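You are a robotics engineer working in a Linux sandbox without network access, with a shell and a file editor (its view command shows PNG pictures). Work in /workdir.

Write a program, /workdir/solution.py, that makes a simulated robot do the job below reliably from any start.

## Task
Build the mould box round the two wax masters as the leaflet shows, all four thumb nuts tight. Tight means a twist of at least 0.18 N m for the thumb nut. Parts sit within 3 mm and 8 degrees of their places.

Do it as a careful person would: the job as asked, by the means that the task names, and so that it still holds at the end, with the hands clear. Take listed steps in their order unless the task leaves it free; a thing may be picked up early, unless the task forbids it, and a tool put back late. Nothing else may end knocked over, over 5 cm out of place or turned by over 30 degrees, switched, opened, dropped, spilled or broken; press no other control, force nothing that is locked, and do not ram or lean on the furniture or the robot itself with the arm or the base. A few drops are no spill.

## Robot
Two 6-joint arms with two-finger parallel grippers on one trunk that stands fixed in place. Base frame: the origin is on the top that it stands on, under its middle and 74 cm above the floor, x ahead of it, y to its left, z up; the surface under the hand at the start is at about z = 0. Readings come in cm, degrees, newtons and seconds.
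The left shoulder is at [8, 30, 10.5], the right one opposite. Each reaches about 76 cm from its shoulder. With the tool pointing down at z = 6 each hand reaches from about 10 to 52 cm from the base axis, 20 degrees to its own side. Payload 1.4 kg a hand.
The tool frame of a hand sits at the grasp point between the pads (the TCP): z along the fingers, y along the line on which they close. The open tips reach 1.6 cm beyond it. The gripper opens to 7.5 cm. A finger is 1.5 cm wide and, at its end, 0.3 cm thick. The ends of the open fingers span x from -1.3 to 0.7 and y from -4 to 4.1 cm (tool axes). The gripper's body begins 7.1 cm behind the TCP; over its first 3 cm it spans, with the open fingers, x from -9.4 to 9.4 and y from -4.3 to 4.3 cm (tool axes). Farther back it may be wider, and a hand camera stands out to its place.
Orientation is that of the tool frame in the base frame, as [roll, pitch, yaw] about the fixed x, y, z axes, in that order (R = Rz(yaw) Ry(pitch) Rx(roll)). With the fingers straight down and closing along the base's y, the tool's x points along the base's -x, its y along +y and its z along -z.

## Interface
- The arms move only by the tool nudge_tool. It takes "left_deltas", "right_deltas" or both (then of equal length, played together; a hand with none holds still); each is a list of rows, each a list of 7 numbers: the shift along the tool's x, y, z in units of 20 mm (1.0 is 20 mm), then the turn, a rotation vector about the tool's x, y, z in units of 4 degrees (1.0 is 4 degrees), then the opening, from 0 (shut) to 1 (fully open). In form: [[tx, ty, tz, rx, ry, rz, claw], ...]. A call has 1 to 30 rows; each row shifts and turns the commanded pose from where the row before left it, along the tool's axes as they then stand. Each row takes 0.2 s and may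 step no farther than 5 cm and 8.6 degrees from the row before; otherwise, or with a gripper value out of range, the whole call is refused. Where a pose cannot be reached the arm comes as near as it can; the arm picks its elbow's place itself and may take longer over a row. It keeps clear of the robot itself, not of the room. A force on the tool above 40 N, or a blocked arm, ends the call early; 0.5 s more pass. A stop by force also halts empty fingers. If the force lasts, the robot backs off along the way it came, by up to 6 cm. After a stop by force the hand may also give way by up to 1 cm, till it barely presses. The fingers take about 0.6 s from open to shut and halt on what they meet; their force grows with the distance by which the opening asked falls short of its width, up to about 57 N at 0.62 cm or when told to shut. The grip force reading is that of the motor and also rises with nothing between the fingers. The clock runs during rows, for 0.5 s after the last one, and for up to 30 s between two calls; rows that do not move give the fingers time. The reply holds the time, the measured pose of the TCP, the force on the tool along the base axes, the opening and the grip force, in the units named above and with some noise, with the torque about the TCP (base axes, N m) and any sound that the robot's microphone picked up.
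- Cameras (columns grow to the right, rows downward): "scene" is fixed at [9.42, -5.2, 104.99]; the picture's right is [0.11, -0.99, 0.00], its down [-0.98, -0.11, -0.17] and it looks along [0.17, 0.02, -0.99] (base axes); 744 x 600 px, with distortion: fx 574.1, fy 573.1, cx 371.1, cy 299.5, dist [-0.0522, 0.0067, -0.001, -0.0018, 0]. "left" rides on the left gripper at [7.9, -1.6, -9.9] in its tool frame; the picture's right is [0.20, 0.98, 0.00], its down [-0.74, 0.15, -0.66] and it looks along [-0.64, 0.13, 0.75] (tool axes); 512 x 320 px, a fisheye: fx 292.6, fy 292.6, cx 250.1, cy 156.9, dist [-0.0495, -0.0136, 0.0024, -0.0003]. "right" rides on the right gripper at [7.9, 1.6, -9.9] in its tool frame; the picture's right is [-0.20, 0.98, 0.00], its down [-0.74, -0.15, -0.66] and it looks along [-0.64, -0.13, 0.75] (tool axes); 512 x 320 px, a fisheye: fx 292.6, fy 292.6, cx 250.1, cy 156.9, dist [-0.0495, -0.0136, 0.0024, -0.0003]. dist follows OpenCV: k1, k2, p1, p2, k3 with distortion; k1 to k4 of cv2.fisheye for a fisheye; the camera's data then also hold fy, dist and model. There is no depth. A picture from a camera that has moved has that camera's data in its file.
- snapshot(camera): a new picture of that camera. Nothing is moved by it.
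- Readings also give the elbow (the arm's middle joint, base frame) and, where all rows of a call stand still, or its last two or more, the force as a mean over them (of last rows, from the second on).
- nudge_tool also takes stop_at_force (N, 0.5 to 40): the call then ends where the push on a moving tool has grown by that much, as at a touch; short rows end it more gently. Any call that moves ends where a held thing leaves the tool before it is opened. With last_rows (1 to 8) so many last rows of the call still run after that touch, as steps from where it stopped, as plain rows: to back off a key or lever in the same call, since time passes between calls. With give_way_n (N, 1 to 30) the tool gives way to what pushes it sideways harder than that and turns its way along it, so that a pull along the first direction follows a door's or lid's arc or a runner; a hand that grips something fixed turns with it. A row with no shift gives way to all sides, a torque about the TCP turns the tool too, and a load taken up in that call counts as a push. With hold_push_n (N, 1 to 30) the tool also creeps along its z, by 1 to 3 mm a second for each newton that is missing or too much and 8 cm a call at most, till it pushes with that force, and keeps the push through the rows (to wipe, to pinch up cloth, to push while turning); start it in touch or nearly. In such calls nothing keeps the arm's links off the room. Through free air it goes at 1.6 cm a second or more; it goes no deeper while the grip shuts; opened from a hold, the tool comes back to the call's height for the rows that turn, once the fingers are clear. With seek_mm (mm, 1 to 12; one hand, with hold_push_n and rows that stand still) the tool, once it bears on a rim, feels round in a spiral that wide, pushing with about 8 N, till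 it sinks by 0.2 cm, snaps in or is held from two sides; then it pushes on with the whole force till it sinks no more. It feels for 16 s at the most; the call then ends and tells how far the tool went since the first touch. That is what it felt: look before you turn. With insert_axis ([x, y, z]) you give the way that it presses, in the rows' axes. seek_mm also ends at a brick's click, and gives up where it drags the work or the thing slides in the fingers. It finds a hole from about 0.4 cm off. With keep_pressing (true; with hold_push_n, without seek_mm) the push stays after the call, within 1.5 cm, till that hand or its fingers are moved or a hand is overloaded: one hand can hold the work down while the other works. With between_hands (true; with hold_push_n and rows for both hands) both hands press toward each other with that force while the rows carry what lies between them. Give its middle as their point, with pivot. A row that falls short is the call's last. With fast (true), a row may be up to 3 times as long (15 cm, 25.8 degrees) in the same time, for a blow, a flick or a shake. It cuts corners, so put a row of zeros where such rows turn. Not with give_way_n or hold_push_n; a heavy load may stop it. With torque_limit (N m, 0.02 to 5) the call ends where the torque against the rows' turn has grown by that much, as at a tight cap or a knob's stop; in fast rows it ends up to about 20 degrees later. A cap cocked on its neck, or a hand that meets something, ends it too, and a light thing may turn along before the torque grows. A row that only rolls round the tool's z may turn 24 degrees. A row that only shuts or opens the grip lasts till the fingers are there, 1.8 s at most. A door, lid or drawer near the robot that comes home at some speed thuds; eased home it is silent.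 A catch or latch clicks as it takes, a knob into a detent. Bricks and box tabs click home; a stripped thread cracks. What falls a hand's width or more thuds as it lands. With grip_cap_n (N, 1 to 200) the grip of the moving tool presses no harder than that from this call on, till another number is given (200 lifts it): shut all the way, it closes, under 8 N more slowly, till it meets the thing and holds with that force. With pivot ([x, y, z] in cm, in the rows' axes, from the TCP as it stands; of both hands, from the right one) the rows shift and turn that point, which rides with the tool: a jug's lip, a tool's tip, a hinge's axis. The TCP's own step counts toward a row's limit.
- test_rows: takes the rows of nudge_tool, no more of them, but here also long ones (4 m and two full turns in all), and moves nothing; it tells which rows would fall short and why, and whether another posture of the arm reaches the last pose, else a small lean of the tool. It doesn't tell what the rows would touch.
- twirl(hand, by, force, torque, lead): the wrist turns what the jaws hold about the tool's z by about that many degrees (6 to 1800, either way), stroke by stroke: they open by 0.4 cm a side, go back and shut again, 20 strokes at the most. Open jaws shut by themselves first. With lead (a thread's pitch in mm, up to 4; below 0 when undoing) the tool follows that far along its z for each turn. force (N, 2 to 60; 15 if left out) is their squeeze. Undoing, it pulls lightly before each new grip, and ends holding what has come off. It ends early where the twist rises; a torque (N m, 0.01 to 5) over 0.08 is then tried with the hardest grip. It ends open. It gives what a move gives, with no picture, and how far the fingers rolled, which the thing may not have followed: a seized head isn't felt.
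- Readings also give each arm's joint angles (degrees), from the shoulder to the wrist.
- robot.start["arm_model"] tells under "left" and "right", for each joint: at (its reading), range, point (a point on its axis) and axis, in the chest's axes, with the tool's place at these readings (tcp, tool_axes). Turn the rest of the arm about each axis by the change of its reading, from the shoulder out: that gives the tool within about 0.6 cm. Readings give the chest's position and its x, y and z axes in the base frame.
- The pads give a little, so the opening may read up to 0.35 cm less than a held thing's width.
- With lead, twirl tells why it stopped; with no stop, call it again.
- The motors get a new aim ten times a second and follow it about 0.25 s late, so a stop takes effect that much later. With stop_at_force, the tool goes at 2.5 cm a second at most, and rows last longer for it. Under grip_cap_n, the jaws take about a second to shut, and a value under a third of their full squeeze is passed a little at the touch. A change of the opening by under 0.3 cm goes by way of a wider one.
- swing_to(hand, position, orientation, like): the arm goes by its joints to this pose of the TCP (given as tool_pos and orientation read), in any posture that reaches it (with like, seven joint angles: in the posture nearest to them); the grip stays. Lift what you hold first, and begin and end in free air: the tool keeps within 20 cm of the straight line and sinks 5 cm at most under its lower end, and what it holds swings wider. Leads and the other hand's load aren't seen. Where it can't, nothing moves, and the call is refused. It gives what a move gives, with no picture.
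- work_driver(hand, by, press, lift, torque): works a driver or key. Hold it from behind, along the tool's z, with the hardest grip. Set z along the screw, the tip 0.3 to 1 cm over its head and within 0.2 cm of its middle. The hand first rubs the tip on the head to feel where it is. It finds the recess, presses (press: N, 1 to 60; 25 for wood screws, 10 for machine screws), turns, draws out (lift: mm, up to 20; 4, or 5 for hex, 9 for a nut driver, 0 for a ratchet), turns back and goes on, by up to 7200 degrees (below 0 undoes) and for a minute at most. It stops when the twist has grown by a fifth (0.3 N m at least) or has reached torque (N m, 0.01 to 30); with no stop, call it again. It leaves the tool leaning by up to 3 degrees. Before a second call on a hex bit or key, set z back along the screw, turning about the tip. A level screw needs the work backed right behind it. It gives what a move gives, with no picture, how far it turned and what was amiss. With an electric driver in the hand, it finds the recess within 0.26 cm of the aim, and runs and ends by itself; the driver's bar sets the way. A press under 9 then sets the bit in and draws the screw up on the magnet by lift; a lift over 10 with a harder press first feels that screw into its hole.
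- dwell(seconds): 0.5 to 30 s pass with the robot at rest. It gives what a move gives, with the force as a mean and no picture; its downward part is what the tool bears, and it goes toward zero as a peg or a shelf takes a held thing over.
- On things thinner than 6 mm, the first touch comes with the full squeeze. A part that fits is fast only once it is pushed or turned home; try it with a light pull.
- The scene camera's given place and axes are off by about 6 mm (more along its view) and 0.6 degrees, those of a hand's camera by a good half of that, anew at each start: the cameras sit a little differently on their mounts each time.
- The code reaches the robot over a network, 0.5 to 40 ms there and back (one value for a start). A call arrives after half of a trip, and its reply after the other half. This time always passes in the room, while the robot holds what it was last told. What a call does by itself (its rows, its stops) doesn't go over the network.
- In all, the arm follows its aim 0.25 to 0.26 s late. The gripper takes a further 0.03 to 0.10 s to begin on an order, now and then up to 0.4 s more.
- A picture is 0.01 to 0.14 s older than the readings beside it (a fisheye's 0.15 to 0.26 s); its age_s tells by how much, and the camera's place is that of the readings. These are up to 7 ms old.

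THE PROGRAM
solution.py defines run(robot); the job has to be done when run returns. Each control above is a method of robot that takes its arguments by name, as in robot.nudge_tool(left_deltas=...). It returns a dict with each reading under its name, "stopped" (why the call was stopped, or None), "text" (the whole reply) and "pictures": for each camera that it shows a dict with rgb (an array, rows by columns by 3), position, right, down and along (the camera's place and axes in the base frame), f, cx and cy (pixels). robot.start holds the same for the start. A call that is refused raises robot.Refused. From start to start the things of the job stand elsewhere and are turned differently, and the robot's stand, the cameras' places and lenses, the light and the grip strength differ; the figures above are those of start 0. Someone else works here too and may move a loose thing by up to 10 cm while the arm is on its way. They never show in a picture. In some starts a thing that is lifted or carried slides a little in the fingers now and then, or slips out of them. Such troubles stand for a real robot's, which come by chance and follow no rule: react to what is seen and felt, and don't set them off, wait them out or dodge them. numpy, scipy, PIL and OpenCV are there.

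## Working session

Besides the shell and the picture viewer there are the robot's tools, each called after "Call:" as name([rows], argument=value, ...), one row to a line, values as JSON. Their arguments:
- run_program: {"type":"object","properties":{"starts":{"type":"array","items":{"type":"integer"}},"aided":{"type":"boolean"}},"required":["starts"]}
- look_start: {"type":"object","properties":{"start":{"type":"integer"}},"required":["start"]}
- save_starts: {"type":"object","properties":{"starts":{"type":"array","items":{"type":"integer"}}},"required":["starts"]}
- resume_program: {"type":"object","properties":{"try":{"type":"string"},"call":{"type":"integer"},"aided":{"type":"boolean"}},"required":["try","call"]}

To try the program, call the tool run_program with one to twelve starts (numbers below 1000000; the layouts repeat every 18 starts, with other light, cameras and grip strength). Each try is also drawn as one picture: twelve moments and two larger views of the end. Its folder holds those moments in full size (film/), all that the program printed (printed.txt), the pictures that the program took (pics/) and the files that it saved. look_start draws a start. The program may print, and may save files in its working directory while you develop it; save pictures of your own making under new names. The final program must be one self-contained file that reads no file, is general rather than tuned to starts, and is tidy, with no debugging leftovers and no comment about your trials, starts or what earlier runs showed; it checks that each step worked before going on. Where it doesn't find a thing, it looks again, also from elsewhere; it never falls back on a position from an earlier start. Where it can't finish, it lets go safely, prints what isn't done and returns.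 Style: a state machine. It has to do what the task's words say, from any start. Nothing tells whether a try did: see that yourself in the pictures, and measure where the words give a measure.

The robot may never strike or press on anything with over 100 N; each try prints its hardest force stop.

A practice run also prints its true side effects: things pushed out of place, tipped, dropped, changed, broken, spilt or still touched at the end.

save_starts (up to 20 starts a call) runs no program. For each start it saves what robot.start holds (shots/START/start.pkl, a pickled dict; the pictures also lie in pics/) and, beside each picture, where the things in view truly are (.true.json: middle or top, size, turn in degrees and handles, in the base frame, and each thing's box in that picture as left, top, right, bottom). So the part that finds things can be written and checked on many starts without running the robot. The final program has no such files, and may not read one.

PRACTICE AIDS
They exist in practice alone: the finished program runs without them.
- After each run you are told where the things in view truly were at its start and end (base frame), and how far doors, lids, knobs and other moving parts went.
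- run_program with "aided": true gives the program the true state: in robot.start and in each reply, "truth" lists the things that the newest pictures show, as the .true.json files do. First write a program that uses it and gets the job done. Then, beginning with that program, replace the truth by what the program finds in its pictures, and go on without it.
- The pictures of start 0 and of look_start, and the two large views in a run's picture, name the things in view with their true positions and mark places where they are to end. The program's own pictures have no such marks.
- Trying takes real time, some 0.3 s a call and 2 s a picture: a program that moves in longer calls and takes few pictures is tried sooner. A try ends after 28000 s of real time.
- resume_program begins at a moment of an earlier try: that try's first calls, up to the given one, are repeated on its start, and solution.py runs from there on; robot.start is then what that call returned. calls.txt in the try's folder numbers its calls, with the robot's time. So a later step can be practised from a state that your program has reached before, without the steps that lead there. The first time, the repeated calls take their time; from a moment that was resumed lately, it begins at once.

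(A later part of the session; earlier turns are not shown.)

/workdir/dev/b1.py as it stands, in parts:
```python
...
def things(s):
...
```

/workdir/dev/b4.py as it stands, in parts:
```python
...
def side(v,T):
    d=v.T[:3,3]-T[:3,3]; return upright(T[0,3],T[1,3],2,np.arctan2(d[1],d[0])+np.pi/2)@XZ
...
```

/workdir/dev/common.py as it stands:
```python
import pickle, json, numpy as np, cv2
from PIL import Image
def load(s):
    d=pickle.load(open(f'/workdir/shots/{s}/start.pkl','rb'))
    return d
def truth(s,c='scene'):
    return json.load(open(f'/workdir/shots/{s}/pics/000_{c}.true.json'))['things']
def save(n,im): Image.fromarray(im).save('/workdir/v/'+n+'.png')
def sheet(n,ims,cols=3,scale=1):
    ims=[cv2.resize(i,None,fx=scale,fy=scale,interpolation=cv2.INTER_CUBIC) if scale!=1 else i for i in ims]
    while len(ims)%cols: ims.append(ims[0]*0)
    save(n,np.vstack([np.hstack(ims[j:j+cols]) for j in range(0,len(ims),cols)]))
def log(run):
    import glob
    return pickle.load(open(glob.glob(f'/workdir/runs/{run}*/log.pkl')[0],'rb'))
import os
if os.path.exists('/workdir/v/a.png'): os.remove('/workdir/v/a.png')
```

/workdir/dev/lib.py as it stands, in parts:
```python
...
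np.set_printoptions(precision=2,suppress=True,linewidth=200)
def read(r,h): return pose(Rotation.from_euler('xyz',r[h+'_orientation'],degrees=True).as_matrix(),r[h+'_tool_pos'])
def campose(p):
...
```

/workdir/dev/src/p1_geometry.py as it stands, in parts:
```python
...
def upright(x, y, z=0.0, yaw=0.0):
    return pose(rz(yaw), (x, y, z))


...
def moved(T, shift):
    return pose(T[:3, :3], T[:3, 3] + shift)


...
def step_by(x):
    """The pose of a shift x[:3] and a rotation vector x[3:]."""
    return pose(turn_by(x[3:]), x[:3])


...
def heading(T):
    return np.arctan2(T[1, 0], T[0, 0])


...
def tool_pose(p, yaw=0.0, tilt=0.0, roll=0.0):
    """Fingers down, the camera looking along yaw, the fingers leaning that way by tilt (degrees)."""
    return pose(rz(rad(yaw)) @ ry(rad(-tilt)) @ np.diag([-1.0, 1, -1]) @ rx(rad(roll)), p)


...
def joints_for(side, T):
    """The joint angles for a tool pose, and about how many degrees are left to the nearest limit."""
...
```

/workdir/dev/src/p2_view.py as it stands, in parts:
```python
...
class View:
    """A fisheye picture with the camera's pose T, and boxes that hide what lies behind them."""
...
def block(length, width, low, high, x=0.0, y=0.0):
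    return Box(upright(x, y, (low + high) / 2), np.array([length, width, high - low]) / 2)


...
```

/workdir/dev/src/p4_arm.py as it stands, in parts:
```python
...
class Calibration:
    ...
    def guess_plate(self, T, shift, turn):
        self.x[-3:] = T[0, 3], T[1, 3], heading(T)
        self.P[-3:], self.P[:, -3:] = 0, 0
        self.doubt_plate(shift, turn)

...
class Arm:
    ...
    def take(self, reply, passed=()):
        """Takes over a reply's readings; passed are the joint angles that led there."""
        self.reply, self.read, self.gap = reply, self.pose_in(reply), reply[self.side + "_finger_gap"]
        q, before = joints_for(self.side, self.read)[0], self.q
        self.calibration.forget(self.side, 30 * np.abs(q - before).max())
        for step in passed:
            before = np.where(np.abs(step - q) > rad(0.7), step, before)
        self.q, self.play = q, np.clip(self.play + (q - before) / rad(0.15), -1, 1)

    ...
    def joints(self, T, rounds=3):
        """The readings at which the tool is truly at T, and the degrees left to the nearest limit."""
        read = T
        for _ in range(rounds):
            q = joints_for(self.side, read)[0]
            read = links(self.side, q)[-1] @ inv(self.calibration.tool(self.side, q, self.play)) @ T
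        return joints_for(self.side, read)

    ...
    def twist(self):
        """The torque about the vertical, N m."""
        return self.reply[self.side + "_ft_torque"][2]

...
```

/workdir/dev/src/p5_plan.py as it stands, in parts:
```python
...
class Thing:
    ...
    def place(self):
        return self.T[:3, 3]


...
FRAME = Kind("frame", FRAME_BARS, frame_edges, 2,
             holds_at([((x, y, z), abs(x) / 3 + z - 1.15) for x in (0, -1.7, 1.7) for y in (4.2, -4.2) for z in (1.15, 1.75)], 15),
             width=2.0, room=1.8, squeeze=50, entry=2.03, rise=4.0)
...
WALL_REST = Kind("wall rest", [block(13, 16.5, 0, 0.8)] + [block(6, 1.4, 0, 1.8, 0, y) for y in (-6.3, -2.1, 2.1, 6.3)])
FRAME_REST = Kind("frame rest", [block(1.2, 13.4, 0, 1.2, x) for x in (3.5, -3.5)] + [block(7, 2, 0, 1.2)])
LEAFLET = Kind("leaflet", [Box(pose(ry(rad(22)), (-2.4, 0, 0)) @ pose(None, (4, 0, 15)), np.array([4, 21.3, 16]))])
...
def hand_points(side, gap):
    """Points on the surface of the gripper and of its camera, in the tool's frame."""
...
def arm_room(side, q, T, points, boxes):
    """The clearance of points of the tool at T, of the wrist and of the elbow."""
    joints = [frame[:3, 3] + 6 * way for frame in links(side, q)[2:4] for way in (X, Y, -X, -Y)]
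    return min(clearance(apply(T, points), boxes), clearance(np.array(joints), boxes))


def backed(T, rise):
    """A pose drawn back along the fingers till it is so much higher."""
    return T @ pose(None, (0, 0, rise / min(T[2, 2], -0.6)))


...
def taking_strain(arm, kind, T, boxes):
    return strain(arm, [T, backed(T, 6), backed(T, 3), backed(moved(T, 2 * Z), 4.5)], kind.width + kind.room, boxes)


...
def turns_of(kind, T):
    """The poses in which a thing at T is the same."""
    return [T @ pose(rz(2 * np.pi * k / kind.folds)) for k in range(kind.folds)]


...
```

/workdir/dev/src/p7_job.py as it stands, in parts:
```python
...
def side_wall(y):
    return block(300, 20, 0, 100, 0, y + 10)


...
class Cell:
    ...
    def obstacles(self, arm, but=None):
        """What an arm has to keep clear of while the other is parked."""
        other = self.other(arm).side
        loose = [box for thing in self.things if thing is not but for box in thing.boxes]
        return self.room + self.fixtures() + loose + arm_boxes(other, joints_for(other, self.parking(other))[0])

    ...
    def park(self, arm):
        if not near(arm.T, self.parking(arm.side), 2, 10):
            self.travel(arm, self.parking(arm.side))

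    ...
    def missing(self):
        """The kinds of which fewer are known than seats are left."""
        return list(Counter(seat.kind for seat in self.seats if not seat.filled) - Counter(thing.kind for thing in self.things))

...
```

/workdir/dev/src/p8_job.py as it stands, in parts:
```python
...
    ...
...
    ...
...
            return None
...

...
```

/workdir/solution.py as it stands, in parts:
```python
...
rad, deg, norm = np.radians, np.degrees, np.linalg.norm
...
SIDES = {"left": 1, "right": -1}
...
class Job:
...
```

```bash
        edges = [plate_edges(eye)] + [model(eye, studs) for model, studs in ((stud_edges, bare(NUT)), (shank_edges, bare(POST))) if studs]
        edges += [turned(post_edges(apply(inv(seat.T), eye)), seat.T) for seat in self.seats if seat.kind is POST and seat.filled]
        return np.vstack(edges)

    def sight(self, arm, shot, search=0):
        """Corrects the calibration by what a new shot shows of the plate."""
        view, calibration = arm.view(shot), self.calibration
        for box in self.held.boxes if self.held else []:
            view.cover(box.points(20), arm.T)
        hiders = [box for thing in self.things for box in thing.boxes] + self.fixtures()
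        fit = fit_edges(view, self.assembly_edges, calibration.plate, 4 * calibration.plate_doubt(arm.side, arm.q, arm.play),
                        search, (10, 7, 5, 3, 2, 2) if search else (5, 3, 2, 2), hiders)
        before = inv(calibration.plate) @ arm.T  # dev
        if fit.agreement > 0.55:
            calibration.learn(arm.side, arm.q, arm.play, fit)
        note("sight %.2f share %.2f" % (fit.agreement, fit.share), (inv(calibration.plate) @ arm.T - before)[:3, 3])  # dev
        return fit.agreement > 0.55

    def locate(self, arm, view, thing, search):
        """Finds the exact pose of a thing close to the hand."""
        level = 0.07 + self.calibration.level_doubt(arm.side, arm.q, arm.play, thing.T)
        guess = upright(*thing.place[:2], self.level_of(thing), heading(thing.T))
        fit = fit_edges(view, thing.kind.edges, guess, spread([0.5, 0.5, level], [0.3, 0.3, 10 if thing.kind is ROSE else 3]),
                        search, (5, 3, 2, 2), view.hiders, thing.T)
        note("locate %.2f share %.2f level %.2f z %.2f" % (fit.agreement, fit.share, level, fit.T[2, 3]), fit.T[:3, 3] - thing.place)  # dev
        if fit.agreement > 0.45:
            thing.T, thing.trust = upright(*fit.T[:3, 3], heading(fit.T)), sighting(view, thing.kind, fit).trust
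        return fit.agreement > 0.45

    @staticmethod
    def level_of(thing):
        return 0.8 if thing.kind in WALLS else 1.2 if thing.kind is FRAME and thing.place[2] > 0.6 else 0.0
E
cat > src/p8_job.py <<'E'


# ======================================================================================
# The job: a state machine. Each state does one step, checks it, and returns the next state.
# ======================================================================================

MOST_TROUBLES, MOST_SEARCHES = 30, 3
AIMS = [(0, 0), (0, 0), (0.15, 0), (-0.15, 0), (0, 0.15), (0, -0.15), (0.3, 0), (-0.3, 0)]
INSETS = [0.19, 0.07, 0.3, 0.19, 0.0, 0.4]
SPIN_HEIGHT, SNUG_TWIST, TIGHT_TWIST = 2.15, 0.1, 0.33


@dataclass
class Task:
    """One carry of a thing: to its seat or, with none, to a place on the table that suits the next grip."""
    cost: float
    arm: Arm
    thing: Thing
    hold: np.ndarray                # the tool in the frame of the grip
    yaw: float                      # of that frame, before the carry
    goal: np.ndarray                # that frame afterwards, in the plate's frame
    seat: Seat = None
    sweep: float = 0.0              # by which the hand can turn a nut there
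    gripped: np.ndarray = None      # the thing in the tool's frame, as long as it does not slide

    @property
    def frame(self):
        """The thing's pose, turned as near to the planned yaw as its shape allows."""
        turn, step = self.yaw - heading(self.thing.T), 2 * np.pi / self.thing.kind.folds
        return self.thing.T @ pose(rz(turn if self.thing.kind.folds > 4 else round(turn / step) * step))

    @property
    def tool(self):
        return self.frame @ self.hold


class Job(Cell):
    def __init__(self, robot):
        super().__init__(robot)
        self.arm, self.task = self.arms["left"], None
        self.troubles, self.searches, self.shunned = 0, 0, []

    def step(self, state):
        try:
            return state()
        except (Trouble, self.robot.Refused) as trouble:
            print("%s: %s" % (state.__name__, str(trouble)[:70]))
            note("TROUBLE", trouble)  # dev
            self.troubles += 1
            return self.recover if self.troubles < MOST_TROUBLES else self.finish

    # ---- getting to know the table ----

    def survey(self):
        """Finds where the cameras sit, and takes pictures of the whole table."""
        for arm in self.arms.values():
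            self.park(arm)
            for yaw in (-30, 30, -60, 60):
                if arm.find_mount():
                    break
                self.travel(arm, tool_pose((28, 20 * SIDES[arm.side], 18), yaw))
            else:
                raise Trouble("the fingers do not show")
            self.park(arm)
        self.want(np.ones(len(SPOTS)))
        while self.look_out(self.arm):
            self.arm = self.arms[self.shots[-1].side]
        return self.find_plate

    def find_plate(self):
        views = [self.view(shot) for shot in self.shots]
        T = find_rectangle(views, "grey", PLATE_TOP, (14, 18), range(-40, 41, 4), 0.3, CELLS[..., 0] < 46)
        if T is None:
            raise Trouble("the plate does not show")
        self.calibration.guess_plate(T, 2.0, 3.0)
        return self.calibrate

    def calibrate(self):
        """Has each hand look at the plate from the sides that tell most about its errors."""
        calibration = self.calibration
        for arm in (self.arm, self.other(self.arm)):
            self.arm, boxes, views = self.use(arm), self.obstacles(arm), []
            for yaw, tilt, distance in product(range(-150, 151, 20), (0, 12, 24, 36), (21, 26)):
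                T = viewpoint(calibration.plate[:3, 3] + Z, yaw, tilt, distance)
                q, margin = arm.joints(T)
                if margin > 5 and arm_room(arm.side, q, T, hand_points(arm.side, FULL_GAP), boxes) > 1.3:
                    views.append((T, q))
            good = 0
            while good < 6 and views:
                told = [np.linalg.slogdet(calibration.plate_doubt(arm.side, q, arm.play))[1] - (1 if good else 8) * np.abs(q - arm.q).max()
                        for _, q in views]
                self.travel(arm, views.pop(int(np.argmax(told)))[0])
                self.shots.append(self.shoot(arm))
                good += self.sight(arm, self.shots[-1], (45, 30, 24, 24, 12, 12)[good])
            if good < 6:
                raise Trouble("the plate does not show well")
        return self.take_stock

    def take_stock(self):
        views = [self.view(shot) for shot in self.shots]
        leaflet = find_rectangle(views, "grey", 0, (4, 42), range(-20, 21, 2), 0.15, CELLS[..., 0] > 46)
        if leaflet is None:
            raise Trouble("the leaflet does not show")
        self.things, self.plate_known = [Thing(LEAFLET, leaflet)], True
        self.room = [side_wall(left_edge(views) - 1), block(20, 300, 0, 100, 81)]
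        for shot in self.shots:
            self.notice(self.view(shot))
        self.find_large()
        note("stock", self.calibration.x[-3:], leaflet[:2, 3], left_edge(views), [(t.kind.name, t.place[:2].round(1).tolist()) for t in self.things])  # dev
        self.want(np.ones(len(SPOTS)))
        return self.choose

    def search(self):
        """Looks for what is missing: first near where it was, then everywhere."""
        shot = self.look_out(self.arm)
        if shot is None:
            self.searches += 1
            self.want(np.random.default_rng(self.searches).random(len(SPOTS)) ** 3)
            return self.choose
        self.arm = self.arms[shot.side]
        self.notice(self.view(shot))
        self.find_large()
        return self.choose

    def lose(self, thing, place):
        if thing in self.things:
            self.things.remove(thing)
        self.held, self.searches = None, 0
        self.want(np.exp(-norm(SPOTS[:, :2] - place[:2], axis=1) ** 2 / 120) + 0.01)

    # ---- choosing ----

    def choose(self):
        """Picks the next thing to do in the first step of the leaflet that is not done."""
        seats = next(([seat for seat in step if not seat.done] for step in self.steps if not all(seat.done for seat in step)), None)
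        if seats is None:
            return self.finish
        if any(seat.filled for seat in seats):
            return self.tighten
        if self.missing() and self.searches < MOST_SEARCHES:
            return self.search
        things = [thing for thing in self.things if any(thing.kind is seat.kind for seat in seats)]
        takes = [self.takes(thing) for thing in things]
        puts = [self.puts(seat.kind, self.pose_of(seat), seat) for seat in seats]
        tasks = [[self.join(thing, take, put, seat) for seat, put in zip(seats, puts)] for thing, take in zip(things, takes)]
        costs = np.array([[task.cost if task else 30 + 30 * (thing.kind is not seat.kind) for task, seat in zip(row, seats)]
                          for row, thing in zip(tasks, things)]).reshape(len(things), len(seats))
        for i, k in sorted(zip(*linear_sum_assignment(costs)), key=lambda pair: costs[pair]):
            self.task = tasks[i][k] or self.relay(things[i], takes[i], seats[k], puts[k])
            if self.task:
                task = self.task  # dev
                note("task", task.thing.kind.name, task.thing.place, task.arm.side, "cost %.1f tilt %d" % (task.cost, 180 - lean(task.hold)), task.goal[:3, 3], "sweep %d" % deg(task.sweep), "seat" if task.seat else "RELAY")  # dev
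                return self.approach
        return self.finish

    def dislike(self, arm, T):
        return 3 * sum(side == arm.side and near(T, bad, 2, 18) for side, bad in self.shunned)

    def takes(self, thing):
        """For each arm and hold, the cost and the frame of the best grip on a thing."""
        found = {}
        for arm in self.arms.values():
            boxes = self.obstacles(arm, thing)
            for k, (hold, cost) in enumerate(thing.kind.holds):
                found[arm, k] = min(((cost + taking_strain(arm, thing.kind, T @ hold, boxes) + self.dislike(arm, T @ hold), T)
                                     for T in turns_of(thing.kind, thing.T)), key=lambda option: option[0])
        return found

    def puts(self, kind, goal, seat=None, but=None):
        """For each arm and hold, the cost, the frame and the sweep of the best way to put such a thing down there."""
        found = {}
        for arm in self.arms.values():
            boxes = self.obstacles(arm, but)
            for k, (hold, _) in enumerate(kind.holds):
                if seat and kind is NUT:
                    first, last = spin_range(arm, goal[:3, 3], hold, boxes)
                    T = upright(*goal[:3, 3], first)
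                    options = [(4 / (first - last) if first - last > 0.8 else np.inf, T, first - last)]
                else:
                    options = [(putting_strain(arm, kind, T @ hold, boxes), T, 0.0) for T in turns_of(kind, goal)]
                found[arm, k] = min(((cost + self.dislike(arm, T @ hold), T, sweep) for cost, T, sweep in options), key=lambda option: option[0])
        return found

    def join(self, thing, takes, puts, seat=None):
        """The cheapest task in which one hold does for taking and for putting, or None."""
        if seat and seat.kind is not thing.kind:
            return None
        cost, (arm, k) = min(((takes[key][0] + puts[key][0] + 0.3 * (key[0] is not self.arm), key) for key in takes), key=lambda option: option[0])
        goal = inv(self.calibration.plate) @ puts[arm, k][1]
        return None if cost == np.inf else Task(cost, arm, thing, thing.kind.holds[k][0], heading(takes[arm, k][1]), goal, seat, puts[arm, k][2])

    def free_places(self, thing):
        """Poses on the table with room for a thing and the fingers, those between the arms first."""
        boxes = [box for box in self.obstacles(self.arm, thing) if box.bounds[0][2] < 5]
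        size = max(norm(box.points(20)[:, :2], axis=1).max() for box in thing.kind.boxes)
        places = SPOTS[np.min([box.distance(SPOTS - 1.5 * Z) for box in boxes], axis=0) > size + 2.5]
        return [upright(x, y) for x, y, _ in sorted(places, key=lambda place: norm(place[:2] - (22, 0)))]

    def relay(self, thing, takes, seat, puts):
        """A task that brings a thing to where a grip for its seat can be had, or None."""
        if seat.kind is not thing.kind or thing.kind in WALLS:
            return None
        found = []
        for T in self.free_places(thing)[:40]:
            task = self.join(thing, takes, self.puts(thing.kind, T, but=thing))
            self.things.remove(thing)
            onward = task and self.join(thing, self.takes(Thing(thing.kind, T)), puts, seat)
            self.things.append(thing)
            if onward:
                found.append((task.cost + onward.cost, task))
                if len(found) == 4:
                    break
        return min(found, key=lambda option: option[0], default=(0, None))[1]

    # ---- fetching ----

    def approach(self):
        """Goes over the thing and sees whether it is still there."""
        task = self.task
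        arm, thing, planned = self.use(task.arm), task.thing, task.tool
        self.arm = arm
        arm.set_gap(thing.kind.width + thing.kind.room)
        self.travel(arm, backed(planned, 6))
        arm.settle(backed(planned, 6), within=0.2, tries=2)
        view = self.view(self.shoot(arm))
        thing.trust = 0.0
        self.notice(view)
        if thing not in self.things or not self.locate(arm, view, thing, 20):
            self.lose(thing, thing.place)
            raise Trouble("the %s is not where it was" % thing.kind.name)
        if not near(planned, task.tool, 1.5, 12) or taking_strain(arm, thing.kind, task.tool, self.obstacles(arm, thing)) == np.inf:
            raise Trouble("the %s lies otherwise than planned" % thing.kind.name)
        return self.grip

    def grip(self):
        task, arm = self.task, self.arm
        thing, kind = task.thing, task.thing.kind
        if not near(arm.T, backed(task.tool, 6), 0.5, 4):
            self.expect(arm.slide(backed(task.tool, 5)))
        self.expect(arm.slide(task.tool))
        arm.settle(task.tool, within=0.1, tries=2)
        if not self.locate(arm, self.view(self.shoot(arm)), thing, 0):
            raise Trouble("the %s is not between the fingers" % kind.name)
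        arm.settle(task.tool, within=0.1, tries=2)
        off = inv(arm.T) @ task.tool
        arm.send([arm.command] * 5, gap=0, grip_cap_n=kind.squeeze)
        note("gap", arm.gap, "off", off[:3, 3])  # dev
        if abs(arm.gap - kind.width) > 0.4:
            arm.set_gap(kind.width + kind.room)
            raise Trouble("the fingers missed the %s" % kind.name)
        turn = inv(task.frame) @ thing.T
        task.gripped = pose(ry(np.arctan2(off[0, 2], off[2, 2])), off[:3, 3] * [1, 0, 1]) @ inv(task.hold) @ turn
        task.goal = task.goal @ turn
        self.things.remove(thing)
        self.held = Thing(kind, task.gripped)
        return self.lift

    def lift(self):
        arm = self.arm
        above = moved(arm.T, 2 * Z)
        self.expect(arm.trace(straight(arm.T, above, 1) + straight(above, backed(above, 4.5))))
        self.check_hold(self.shoot(arm))
        return self.carry

    def holding(self):
        return abs(self.arm.gap - self.held.kind.width) < (0.25 if self.held.kind in WALLS else 0.6)

    def check_hold(self, shot):
        """Measures how the thing lies in the fingers, also if it has slid."""
        task, arm, held = self.task, self.arm, self.held
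        if not self.holding():
            raise Trouble("the %s has left the fingers" % held.kind.name)
        view, A = self.view(shot), carry_over(held.T)
        firm = spread([0.15, 0.05, 0.08 if held.kind in WALLS else 0.15], [0.7, 3, 4 if held.kind is ROSE else 0.7])
        stayed, slid = [fit_edges(view, held.kind.held_edges or held.kind.edges, arm.T @ task.gripped, A @ doubt @ A.T,
                                  search, (6, 4, 3, 2, 2), view.hiders, arm.T @ held.T)
                        for doubt, search in ((firm, 0), (firm + spread([0.4, 0, 0.6], [0, 8, 0]), 27))]
        for f in (stayed, slid):  # dev
            d = step_between(np.eye(4), inv(arm.T) @ f.T @ inv(task.gripped))  # dev
            note("  in hand %.2f share %.2f" % (f.agreement, f.share), (inv(arm.T) @ f.T - task.gripped)[:3, 3], deg(d[3:]), "gap", arm.gap)  # dev
        if slid.agreement > max(0.45, stayed.agreement + 0.1):
            held.T = task.gripped = inv(arm.T) @ slid.T
            note("SLID")  # dev
        elif stayed.agreement > 0.35:
            held.T = inv(arm.T) @ stayed.T

    def tool_for(self, shift=(0, 0, 0)):
        """The tool's pose at which the held thing is at its goal, shifted."""
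        return moved(self.calibration.plate @ self.task.goal, shift) @ inv(self.held.T)

    def height(self):
        """Of the held thing above its goal."""
        note("   at", (inv(self.calibration.plate) @ self.arm.T @ self.held.T - self.task.goal)[:3, 3], "lean %.1f" % lean(self.arm.T @ self.held.T), self.arm.reply[self.arm.side + "_ft_force"], "gap", self.arm.gap)  # dev
        return (self.arm.T @ self.held.T)[2, 3] - self.task.goal[2, 3]

    def take_aim(self):
        shot = self.shoot(self.arm)
        if not self.sight(self.arm, shot):
            self.sight(self.arm, shot, 12)
        self.check_hold(shot)

    def carry(self):
        task, kind = self.task, self.held.kind
        self.travel(self.arm, self.tool_for((kind.rise if task.seat else 6) * Z))
        if not task.seat:
            return self.set_down
        self.take_aim()
        return self.tilt_in if kind in WALLS else self.slip_on

    # ---- putting ----

    def set_down(self):
        """Puts the thing on the table."""
        arm = self.arm
        shot = self.shoot(arm)
        self.check_hold(shot)
        self.expect(arm.slide(self.tool_for(0.6 * Z)))
        arm.lead(self.tool_for(0.6 * Z), [self.tool_for(z * Z) for z in (0.2, -0.2, -0.6)])
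        self.height()  # dev
        self.things.append(Thing(self.held.kind, upright(*(arm.T @ self.held.T)[:2, 3], 0, heading(arm.T @ self.held.T))))
        self.let_go(6)
        return self.choose

    def let_go(self, rise):
        arm = self.arm
        arm.set_gap(self.held.kind.width + 0.9)
        self.held = None
        self.expect(arm.slide(moved(arm.T, rise * Z)))

    def slip_on(self):
        """Lowers a part with a hole over its pin or studs, aiming anew each time that it is held up."""
        arm, kind, seat = self.arm, self.held.kind, self.task.seat
        entry = kind.entry - seat.proud
        for aim in AIMS:
            def at(z):
                return self.tool_for(z * Z + rz(heading(arm_pose)) @ np.r_[aim, 0])

            arm_pose = arm.T
            self.expect(arm.slide(at(entry + 0.6)))
            self.take_aim()
            arm.settle(at(entry + 0.5), self.held.place)
            self.height()  # dev
            arm.steer(at(entry + 0.5), [at(entry + z) for z in (0.2, -0.1, -0.4)], self.held.place)
            self.height()  # dev
            self.expect(arm.lead(at(entry - 0.4), [at(entry - 0.9)]))
            if kind is NUT:
                if self.height() < 0.35 and self.start_thread(at(entry - 0.9)):
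                    return self.release
            elif self.height() < entry - 0.3:
                self.expect(arm.lead(at(entry - 0.9), [at(z) for z in np.linspace(entry - 1, -0.7, 2 + int(entry * 1.5))]))
                if self.height() < 0.3:
                    return self.release
            self.shoot(arm)  # dev
            note("RETRY")  # dev
        raise Trouble("the %s does not go on" % kind.name)

    def start_thread(self, start):
        """Turns the nut on its stud under a light push, and tries it with a light pull."""
        arm, sweep, axis = self.arm, self.task.sweep, pose(None, (self.calibration.plate @ self.task.goal)[:3, 3])
        poses = [axis @ pose(rz(-sweep * share)) @ inv(axis) @ start for share in eased(int(deg(sweep) / 11) + 2)]
        self.expect(arm.lead(start, poses, fast=True))
        before = self.height()
        note("   twist", arm.twist)  # dev
        arm.lead(poses[-1], [moved(poses[-1], z * Z) for z in (0.8, 1.5, 1.5)])
        if self.height() - before < 0.3:
            arm.lead(moved(poses[-1], 1.5 * Z), [moved(poses[-1], 0.5 * Z)])
            return True
        self.expect(arm.slide(moved(arm.T, Z)))
        self.expect(arm.trace([axis @ pose(rz(sweep * share)) @ inv(axis) @ arm.T for share in eased(int(deg(sweep) / 5) + 2)]))
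        return False

    def tilt_in(self):
        """Sets the wall's near corner in its groove, pushes it along, levels the wall and lowers it."""
        arm, held = self.arm, self.held
        half = held.kind.boxes[0].half[0]
        for inset in INSETS:
            goal = self.calibration.plate @ self.task.goal
            end = np.copysign(1, (inv(goal) @ arm.T)[0, 0])
            corner, tilt = np.array([end * half, 0, 0]), 0.95 / (2 * half)

            def at(inward, z, share):
                return goal @ pose(ry(end * tilt * share), corner + (-end * inward, 0, z)) @ pose(None, -corner) @ inv(held.T)

            point = apply(held.T, corner)
            self.expect(arm.lead(arm.T, [at(inset, 4.95, 1)]))
            arm.settle(at(inset, 4.95, 1), point, within=0.06)
            arm.steer(at(inset, 4.95, 1), [at(inset, z, 1) for z in (4.6, 4.25, 3.9)], point)
            note("   corner", apply(inv(goal) @ arm.T @ held.T, corner) - corner)  # dev
            self.shoot(arm)  # dev
            arm.lead(at(inset, 3.9, 1), [at(-0.35, 3.9, 1)])
            arm.steer(at(-0.35, 3.9, 1), [at(-0.35, 3.9, 0.4), at(-0.35, 3.7, 0), at(0, 3.2, 0)], point, 0)
            if self.height() < 3.95:
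                self.expect(arm.lead(at(0, 3.2, 0), [at(0, z, 0) for z in np.linspace(2.9, -0.7, 9)]))
                if self.height() < 0.3:
                    return self.release
            self.shoot(arm)  # dev
            note("RETRY")  # dev
            self.expect(arm.slide(moved(arm.T, (held.kind.rise - self.height()) * Z)))
            self.take_aim()
        raise Trouble("the %s does not go in" % held.kind.name)

    def release(self):
        """Lets go of a part in its seat, and sees that it sits there."""
        task, arm = self.task, self.arm
        self.let_go(task.seat.kind.rise)
        view = self.view(self.shoot(arm))
        goal = self.calibration.plate @ task.goal
        fit = fit_edges(view, task.seat.kind.edges, goal, spread(0.15, [2, 2, 10]), 6, (5, 3, 2, 2), view.hiders)
        note("PLACED %s %.2f share %.2f" % (task.seat.kind.name, fit.agreement, fit.share), (fit.T - goal)[:3, 3], "lean %.1f" % lean(fit.T))  # dev
        task.seat.filled = True
        return self.choose

    # ---- tightening ----

    def nut_height(self, arm, seat):
        """Measures by how much a nut stands above its seat."""
        seat.filled = False
        view = self.view(self.shoot(arm))
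        seat.filled = True
        fit = fit_edges(view, nut_edges, self.pose_of(seat), spread([0.05, 0.05, 0.3], [1, 1, 1]), 6, (5, 3, 2, 2))
        note("   nut %.2f" % fit.agreement, (fit.T - self.calibration.plate @ seat.T)[:3, 3])  # dev
        return fit.T[2, 3] - seat.T[2, 3] if fit.agreement > 0.45 else None

    def tighten(self):
        """Spins a nut down stroke by stroke, then turns it with the hardest grip till it is tight."""
        seat = next(seat for seat in self.seats if seat.filled and not seat.done)
        options = []
        for arm, tilt in product(self.arms.values(), (0, 10, 20, 30)):
            hold = tool_pose(SPIN_HEIGHT * Z, 0, tilt)
            seat.filled = False
            first, last = spin_range(arm, (self.calibration.plate @ seat.T)[:3, 3], hold, self.obstacles(arm))
            seat.filled = True
            options.append((deg(first - last) - 2 * tilt + 30 * (arm is self.arm), arm, hold, first, last))
        _, arm, hold, first, last = max(options, key=lambda option: option[0])
        note("spin", arm.side, "tilt %d" % (180 - lean(hold)), deg(first), deg(last))  # dev
        self.arm, self.task = self.use(arm), None

        def at(yaw):
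            return upright(*self.pose_of(seat)[:3, 3], yaw) @ hold

        def sweep(start, end):
            return [at(start + (end - start) * share) for share in eased(int(deg(first - last) / 15) + 2)]

        arm.set_gap(NUT.width + 1.4)
        self.travel(arm, moved(at(first), 3 * Z))
        self.sight(arm, self.shoot(arm))
        self.expect(arm.slide(at(first)))
        arm.settle(at(first), within=0.1, tries=2)
        twists = []
        for stroke in range(int(1.6 * THREAD_START / THREAD_PITCH * 2 * np.pi / (first - last)) + 2):
            self.expect(arm.trace(sweep(first, last), free=False, gap=0, grip_cap_n=NUT.squeeze, fast=True))
            twists.append(arm.twist)
            note("   stroke", stroke, arm.twist, "gap", arm.gap, arm.T[:3, 3] - at(last)[:3, 3], "lag %.1f" % deg(step_between(arm.T, at(last))[5]), arm.reply[arm.side + "_ft_force"], arm.reply["clock"])  # dev
            seat.proud = max(0.01, seat.proud - THREAD_PITCH * (first - last) / (2 * np.pi))
            self.expect(arm.trace(sweep(last, first), gap=NUT.width + 1.4, fast=True))
            note("   back", arm.twist, arm.T[:3, 3] - at(first)[:3, 3])  # dev
            height = self.nut_height(arm, seat)
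            if height is not None:
                seat.proud = max(0.01, (seat.proud + height) / 2)
            if seat.proud < 0.2 and abs(twists[-1] - np.median(twists)) > SNUG_TWIST:
                break
        middle = (first + last) / 2
        self.expect(arm.trace(sweep(first, middle + 0.5), fast=True))
        for yaw in middle + 0.5 - rad(np.arange(5, 16, 5)):
            arm.trace([at(yaw)], free=False)
        free = arm.twist
        arm.send([arm.command] * 4, gap=0, grip_cap_n=200)
        for by in range(4, 50, 4):
            arm.trace([at(yaw - rad(by))], free=False)
            note("   tighten", by, "%.2f %.2f" % (free, arm.twist), "turned %.1f" % deg(step_between(at(yaw), arm.T)[5]))  # dev
            if abs(arm.twist - free) > TIGHT_TWIST:
                break
        seat.proud = 0.0
        arm.set_gap(NUT.width + 1.4)
        self.nut_height(arm, seat)
        self.expect(arm.slide(moved(arm.T, 3 * Z)))
        return self.choose

    # ---- when a step has not worked ----

    def recover(self):
        """Brings the hand up into free air, and goes on from what it then holds."""
        arm, task = self.arm, self.task
        self.shoot(arm)  # dev
        if not self.plate_known:
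            return self.survey
        if self.held and not self.holding():
            self.lose(task.thing, arm.T[:3, 3])
        elif task and task.thing in self.things:
            self.shunned.append((arm.side, task.tool))
        if not self.held and arm.claw == 0:
            arm.set_gap(arm.gap + 1.4)
        if arm.T[2, 3] < 14:
            arm.slide(moved(arm.T, min(6, 14 - arm.T[2, 3]) * Z))
        return self.carry if self.held else self.choose

    def finish(self):
        """Parks the arms and tells what is left undone."""
        for arm in (self.arm, self.other(self.arm)):
            try:
                self.park(arm)
            except Trouble:
                pass
        left = [seat.kind.name for seat in self.seats if not seat.done]
        print("Not done: " + ", ".join(left) if left else "The mould box is built and its nuts are tight.")


def run(robot):
    job = Job(robot)
    state = job.survey
    while state:
        state = job.step(state)
E
python3 - <<'E'
p='/workdir/dev/build.py'
open(p,'w').write('''import glob,sys
s=''.join(open(f).read() for f in sorted(glob.glob('/workdir/dev/src/p*.py')))
if len(sys.argv)>1 and sys.argv[1]=='dev':
    res=sys.argv[2] if len(sys.argv)>2 else 'None'
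    s+="\\n\\ndef run(robot):\\n    import sys; sys.path.insert(0,'/workdir/dev'); import harness; cv2.setNumThreads(1)\\n    harness.watch(globals(),robot,%s)\\n"%res
else: s=''.join(l for l in s.splitlines(True) if not l.rstrip().endswith('# dev'))
open('/workdir/solution.py','w').write(s)
''')
p='/workdir/dev/harness.py'; s=open(p).read()
s=s.replace("    if resume:\n","    tr=open('trace.txt','w')\n    def note(*a): print(r.n,*a,file=tr,flush=True)\n    G['note']=note\n    if resume:\n")
s=s.replace("k+=1; r.state=state.__name__;","k+=1; r.state=state.__name__; note('==',r.state,'%.0f'%r.clock);")
s=s.replace("if r.get('stopped'): print('  >>',s.n,str(r['stopped'])[:90])","if r.get('stopped'): s.note('  >>',str(r['stopped'])[:150])")
s=s.replace("if extra: print('  >>',s.n,' '.join(extra)[:120])","if extra: s.note('  >>',' '.join(extra)[:120])")
s=s.replace("G['note']=note","G['note']=r.note=note")
s=s.replace("extra=[l for l in r['text'].split('\\n') if 'sound' in l or 'heard' in l]","extra=[l for l in r['text'].split('\\n') if n!='snapshot' and l and not l.startswith(('clock','left_','right_','chest','stops so far','left joints','right joints','stopped'))]")
open(p,'w').write(s)
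p='/workdir/dev/lib.py'; s=open(p).read()
s+="def note(*a): print(*a)\n"
open(p,'w').write(s)
E
python3 -c "import lib"
```

```text
(no output)
```

```bash
cd /workdir/dev; cat > dry.py <<'E'
from common import *
import lib,sys,time,traceback
from lib import *
from b1 import things
PL={0:(32.5,-5.5,-9.3),1:(32.5,-15.5,-5.8),2:(32.5,-15.5,-4.6),3:(32.5,4.5,4.5),4:(32.5,-5.5,-2),5:(32.5,-10.5,-11),6:(32.5,-.5,9),7:(27.5,-10.5,-4.5),8:(32.5,-5.5,-5),9:(32.5,4.5,7),10:(32.5,-5.5,-3),11:(27.5,-10.5,-9),12:(27.5,-.5,-2),13:(32.5,4.5,4.5),14:(32.5,-.5,0),15:(32.5,-.5,7),16:(32.5,4.5,7),17:(32.5,-5.5,-5.4)}
class Fake:
    class Refused(Exception): pass
    def __init__(s,st): s.start=st; s.T={h:read(st,h) for h in SIDES}; s.gap={h:7.5 for h in SIDES}; s.clock=0; s.n=0; s.pics=0
    def reply(s):
        r=dict(stopped=None,text='',clock=s.clock)
        for h,T in s.T.items(): r.update({h+'_tool_pos':T[:3,3],h+'_orientation':Rotation.from_matrix(T[:3,:3]).as_euler('xyz',degrees=True),h+'_finger_gap':s.gap[h],h+'_ft_force':np.zeros(3),h+'_ft_torque':np.zeros(3)})
        return r
    def nudge_tool(s,**k):
        for h in SIDES:
            for r in k.get(h+'_deltas',[]):
                f=3 if k.get('fast') else 1; assert norm(r[:3])*2<5*f and norm(r[3:6])*4<8.6*f
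                s.T[h]=s.T[h]@step_by(np.r_[np.array(r[:3])*2,rad(np.array(r[3:6])*4)]); s.clock+=.2
                s.gap[h]=r[6]*7.5 or (s.job.task.thing.kind.width if s.job.task else 2.5)
                if joints_for(h,s.T[h])[1]<-1: out.append('LIMIT:'+s.state)
        s.clock+=.5; s.n+=1; return s.reply()
    def snapshot(s,camera): s.pics+=1; return s.start
lib.FRICTION*=0
class Dry(Job):
    def view(s,*a): return View(s.robot.start['pictures']['left'],np.eye(4))
    def sight(s,*a): return True
    def locate(s,*a): return True
    def notice(s,*a): pass
    def check_hold(s,*a): pass
    def nut_height(s,*a): return None
    def start_thread(s,T):
        h=s.height; s.height=lambda:0; Job.start_thread(s,T); del s.height; return True
def note(*a):
    if a[0]=='task': out.append('%s%s%s/%s%s'%(a[1][0],a[3][0].upper(),a[4].split()[3],a[4].split()[1],'*' if a[-1]=='RELAY' else '')+('(%s)'%a[-2][6:] if a[1]=='nut' else ''))
    if a[0]=='spin': out.append('[%s%s:%d]'%(a[1][0].upper(),a[2][5:],a[3]-a[4]))
lib.note=note
for s in map(int,sys.argv[1:]):
    out=[]; t0=time.time(); r=Fake(load(s)); j=r.job=Dry(r); x,y,ly=PL[s]
    j.calibration.guess_plate(upright(x,y),.1,.1); j.plate_known=True; j.room=[side_wall(y+59),block(20,300,0,100,81)]
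    j.things=[Thing(WALL_REST,t.T) if t.kind.name=='rest' else t for t in things(s)]+[Thing(LEAFLET,upright(x+27,ly))]
    j.things+=[Thing(FRAME_REST,moved(t.T,-1.2*Z)) for t in j.things if t.kind is FRAME]
    j.searches=9; st=j.choose; r.state='park'
    if j.missing(): j.steps=[[e for e in step if e.kind not in j.missing() or e is not [f for f in step if f.kind is e.kind][0]] for step in j.steps]
    try:
        for a in j.arms.values(): j.park(a)
        while st: r.state=st.__name__; st=j.step(st)
    except Exception: traceback.print_exc()
    print(s,' '.join(out),'| %ds %d calls %d pics cpu %d'%(r.clock,r.n,r.pics,time.time()-t0),flush=True)
E
(timeout 550 python3 dry.py 0 13 > o1.txt 2>&1 &  timeout 550 python3 dry.py 1 5 > o2.txt 2>&1; wait); cat o1.txt o2.txt | cut -c1-600 | tail -40
```

```text
Not done: long wall, frame, nut, nut, nut, nut
0 rL10/2.4 dL19/3.0 pL10/2.0 pR10/2.1 pR19/2.1 pL19/2.5 lR10/2.8 sR10/2.6 sR10/2.8 | 252s 147 calls 54 pics cpu 6
Not done: post, long wall, long wall, short wall, short wall, frame, nut, nut, nut, nut
13 rL10/2.3 dL10/2.6 pL10/1.7 pL10/1.8 pL10/2.0 | 127s 75 calls 30 pics cpu 8
Not done: rose, post, post, post, post, long wall, long wall, short wall, short wall, frame, nut, nut, nut, nut
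1 dR10/3.0 | 31s 17 calls 6 pics cpu 13
Not done: daisy, post, post, post, post, long wall, long wall, short wall, short wall, frame, nut, nut, nut, nut
5 rL19/2.7 | 31s 17 calls 6 pics cpu 11
```

```bash
cd /workdir/dev; python3 - <<'E'
s=open('dry.py').read()
a=s.index("for s in map(int")
s=s[:a]+'''def setup(s):
    r=Fake(load(s)); j=r.job=Dry(r); x,y,ly=PL[s]
    j.calibration.guess_plate(upright(x,y),.1,.1); j.plate_known=True; j.room=[side_wall(y+59),block(20,300,0,100,81)]
    j.things=[Thing(WALL_REST,t.T) if t.kind.name=='rest' else t for t in things(s)]+[Thing(LEAFLET,upright(x+27,ly))]
    j.things+=[Thing(FRAME_REST,moved(t.T,-1.2*Z)) for t in j.things if t.kind is FRAME]
    return r,j
out=[]
for s in map(int,sys.argv[1:] if __name__=='__main__' else []):
    out=[]; t0=time.time(); r,j=setup(s)
'''+s[s.index("    j.searches=9"):]
open('dry.py','w').write(s)
E
cat > e1.py <<'E'
from dry import *
for s in range(18):
    r,j=setup(s)
    for t in j.things:
        K=t.kind
        if not K.holds: continue
        ok={}
        for a in j.arms.values():
            bx=j.obstacles(a,t); P={tuple(h[:3,3]) for h,_ in K.holds}
            for tilt in (10,0,20,30,-10,-20,-30,38,45,52,60):
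                c=min(taking_strain(a,K,T@tool_pose(p,0,tilt),bx) for T in turns_of(K,t.T) for p in P)
                if c<9: ok[a.side[0],tilt]=c
                if c<2 and 0<=tilt<=30: break
            if any(c<2 and 0<=k[1]<=30 for k,c in ok.items()): break
        else: print(s,K.name,t.place[:2],' '.join('%s%d:%.1f'%(*k,c) for k,c in ok.items()))
E
python3 e1.py
```

```text
0 long wall [ 49.4 -28.6] r-10:1.9 r-20:1.7 r-30:2.0
0 nut [14.  21.5] l-10:2.1 l-20:1.5 l-30:1.4 r45:1.2
1 rose [ 16.5 -25.2] l52:3.0 r-10:1.8 r-20:1.2 r-30:1.3
5 daisy [ 17.5 -32.7] r-10:1.6 r-20:1.2 r-30:1.3
5 post [61.2 24.4] l30:2.4 l38:1.0 l45:0.9 l52:0.9
8 daisy [ 15.1 -25.4] r-20:2.0 r-30:1.5
8 long wall [ 48.8 -28.9] r10:2.2 r0:2.3 r20:2.2 r-10:1.5 r-20:1.3 r-30:1.5
9 nut [15.3 33.3] l-30:1.7
10 daisy [ 16.4 -24.7] l45:3.3 r-10:1.9 r-20:1.5 r-30:1.4
12 post [14.2 31.5] 
13 post [63.1 29.8] l52:1.5
15 long wall [ 56.2 -25.9] 
15 long wall [ 52.  -25.5] r-20:2.2 r-30:1.9
17 daisy [ 14.  -23.1] l45:2.0 r-20:1.8 r-30:1.5
```

```bash
cd /workdir/dev; cat > e2.py <<'E'
from dry import *
print([(j['range']) for j in load(0)['arm_model']['left']['joints']] if 'joints' in load(0)['arm_model']['left'] else load(0)['arm_model']['left'])
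for s,xy,ps in ((12,(14.2,31.5),[(0,0,3.6),(0,0,4.4)]),(15,(56.2,-25.9),[(-1.95,0,4.1),(0,0,4.1),(-4.5,0,4.1)]),(9,(15.3,33.3),[(0,0,1.9)])):
    r,j=setup(s); t=min(j.things,key=lambda t:norm(t.place[:2]-xy)); K=t.kind; print(s,K.name,deg(heading(t.T)))
    for a in j.arms.values():
      bx=j.obstacles(a,t)
      for p in ps:
        for T in turns_of(K,t.T)[::1 if K.folds<9 else 3]:
          for ln in (0,6,-6):
            o=[]
            for tilt in (-52,-45,-38,-30,-20,-10,0,10,20,30,45,60,70,80):
                U=T@tool_pose(p,0,tilt,ln); m=[a.joints(W,1) for W in (U,moved(U,1.5*Z),backed(U,5))]
                if m[0][1]>1:
                    c=[arm_room(a.side,q,W,hand_points(a.side,K.width+K.room),bx) for (q,_),W in zip(m,(U,moved(U,1.5*Z),backed(U,5)))]
                    if c[0]>0: o.append('%d:(%d %d %d|%.1f)'%(tilt,m[0][1],m[1][1],m[2][1],min(c)))
            if o: print('  ',a.side[0],p,'yaw %d lean %d'%(deg(heading(T)),ln),' '.join(o))
E
python3 e2.py | cut -c1-220
```

```text
{'at': [0.39, 25.58, 0.0, 76.14, 79.38, 89.73, 0.38], 'range': [[-148.0, 173.0], [-88.0, 118.0], [0.0, 0.0], [2.0, 175.0], [-88.0, 88.0], [2.0, 178.0], [-118.0, 118.0]], 'point': [[6.0, 30.0, -4.09], [8.0, 29.98, 0.0], [
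12 post 20.0
15 long wall -96.00000000000001
   r (-1.95, 0, 4.1) yaw -96 lean 0 -52:(10 9 -18|0.2) -45:(10 9 -15|0.3) -38:(10 8 -10|0.8) -30:(9 6 -9|1.1) -20:(6 4 -12|1.5) -10:(3 -1 -12|1.5)
   r (-1.95, 0, 4.1) yaw -96 lean -6 -52:(25 23 7|0.0) -45:(24 22 11|0.0) -38:(23 21 13|0.3) -30:(21 19 13|0.6) -20:(19 16 11|1.1) -10:(15 13 7|1.4) 0:(12 9 1|1.4) 10:(7 4 -11|1.3)
   r (-1.95, 0, 4.1) yaw 83 lean 0 30:(3 -3 -14|1.5) 45:(3 -1 -19|1.6)
   r (-1.95, 0, 4.1) yaw 83 lean 6 -10:(4 1 -10|1.4) 0:(7 4 -5|1.4) 10:(10 7 1|1.3) 20:(13 10 4|1.3) 30:(15 12 5|1.4) 45:(18 15 1|1.5) 60:(18 15 -13|0.9)
   r (0, 0, 4.1) yaw -96 lean 0 -52:(7 4 -20|0.9) -45:(8 6 -17|1.0) -38:(8 6 -14|1.2) -30:(8 5 -13|1.4) -20:(6 3 -12|1.5) -10:(3 -1 -13|1.5)
   r (0, 0, 4.1) yaw -96 lean -6 -52:(22 20 2|0.4) -45:(22 20 7|0.5) -38:(21 19 10|0.7) -30:(20 18 11|1.0) -20:(18 16 10|1.3) -10:(16 13 7|1.4) 0:(13 10 2|1.4) 10:(9 6 -5|1.3) 20:(4 0 -14|1.3)
   r (0, 0, 4.1) yaw 83 lean 0 30:(3 -1 -13|1.5) 45:(5 2 -17|1.6) 60:(3 0 -26|1.1)
   r (0, 0, 4.1) yaw 83 lean 6 0:(5 2 -9|1.4) 10:(9 6 0|1.3) 20:(12 9 5|1.3) 30:(15 12 7|1.4) 45:(19 16 5|1.5) 60:(21 19 -5|0.9)
   r (-4.5, 0, 4.1) yaw -96 lean 0 -45:(13 11 -4|0.2) -38:(12 10 -2|0.2) -30:(10 7 -3|0.4) -20:(6 4 -11|1.3) -10:(2 -2 -12|1.9)
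   r (-4.5, 0, 4.1) yaw -96 lean -6 -45:(23 23 16|0.0) -38:(23 23 17|0.0) -30:(22 20 16|0.0) -20:(19 16 12|0.8) -10:(14 12 7|1.8) 0:(9 7 0|1.9) 10:(4 0 -12|1.8)
   r (-4.5, 0, 4.1) yaw 83 lean 6 -20:(4 1 -12|0.8) -10:(7 4 -9|1.8) 0:(10 7 0|1.8) 10:(12 9 2|1.7) 20:(13 10 3|1.7) 30:(15 12 2|1.7) 45:(15 12 -5|1.6) 60:(11 8 -25|0.9)
9 nut 74.0
   l (0, 0, 1.9) yaw 74 lean 0 -38:(5 5 6|0.6) -30:(5 4 8|0.8) -20:(3 1 4|0.8)
   l (0, 0, 1.9) yaw 74 lean 6 -38:(2 2 5|0.2) -30:(1 2 4|0.6) -20:(2 1 2|0.5) -10:(1 -1 -3|0.5)
   l (0, 0, 1.9) yaw 74 lean -6 -38:(7 7 5|0.2) -30:(7 4 8|0.6) -20:(4 1 6|0.5) -10:(1 -1 0|0.5)
   l (0, 0, 1.9) yaw 119 lean -6 -38:(8 6 7|0.1) -30:(7 4 4|0.3) -20:(4 2 1|0.2) -10:(2 0 -1|0.2)
   l (0, 0, 1.9) yaw -61 lean 0 -20:(3 1 1|0.4) -10:(1 -1 -3|0.0)
   l (0, 0, 1.9) yaw -61 lean 6 -30:(2 3 5|0.6) -20:(4 1 3|0.5) -10:(1 -1 0|0.5)
```

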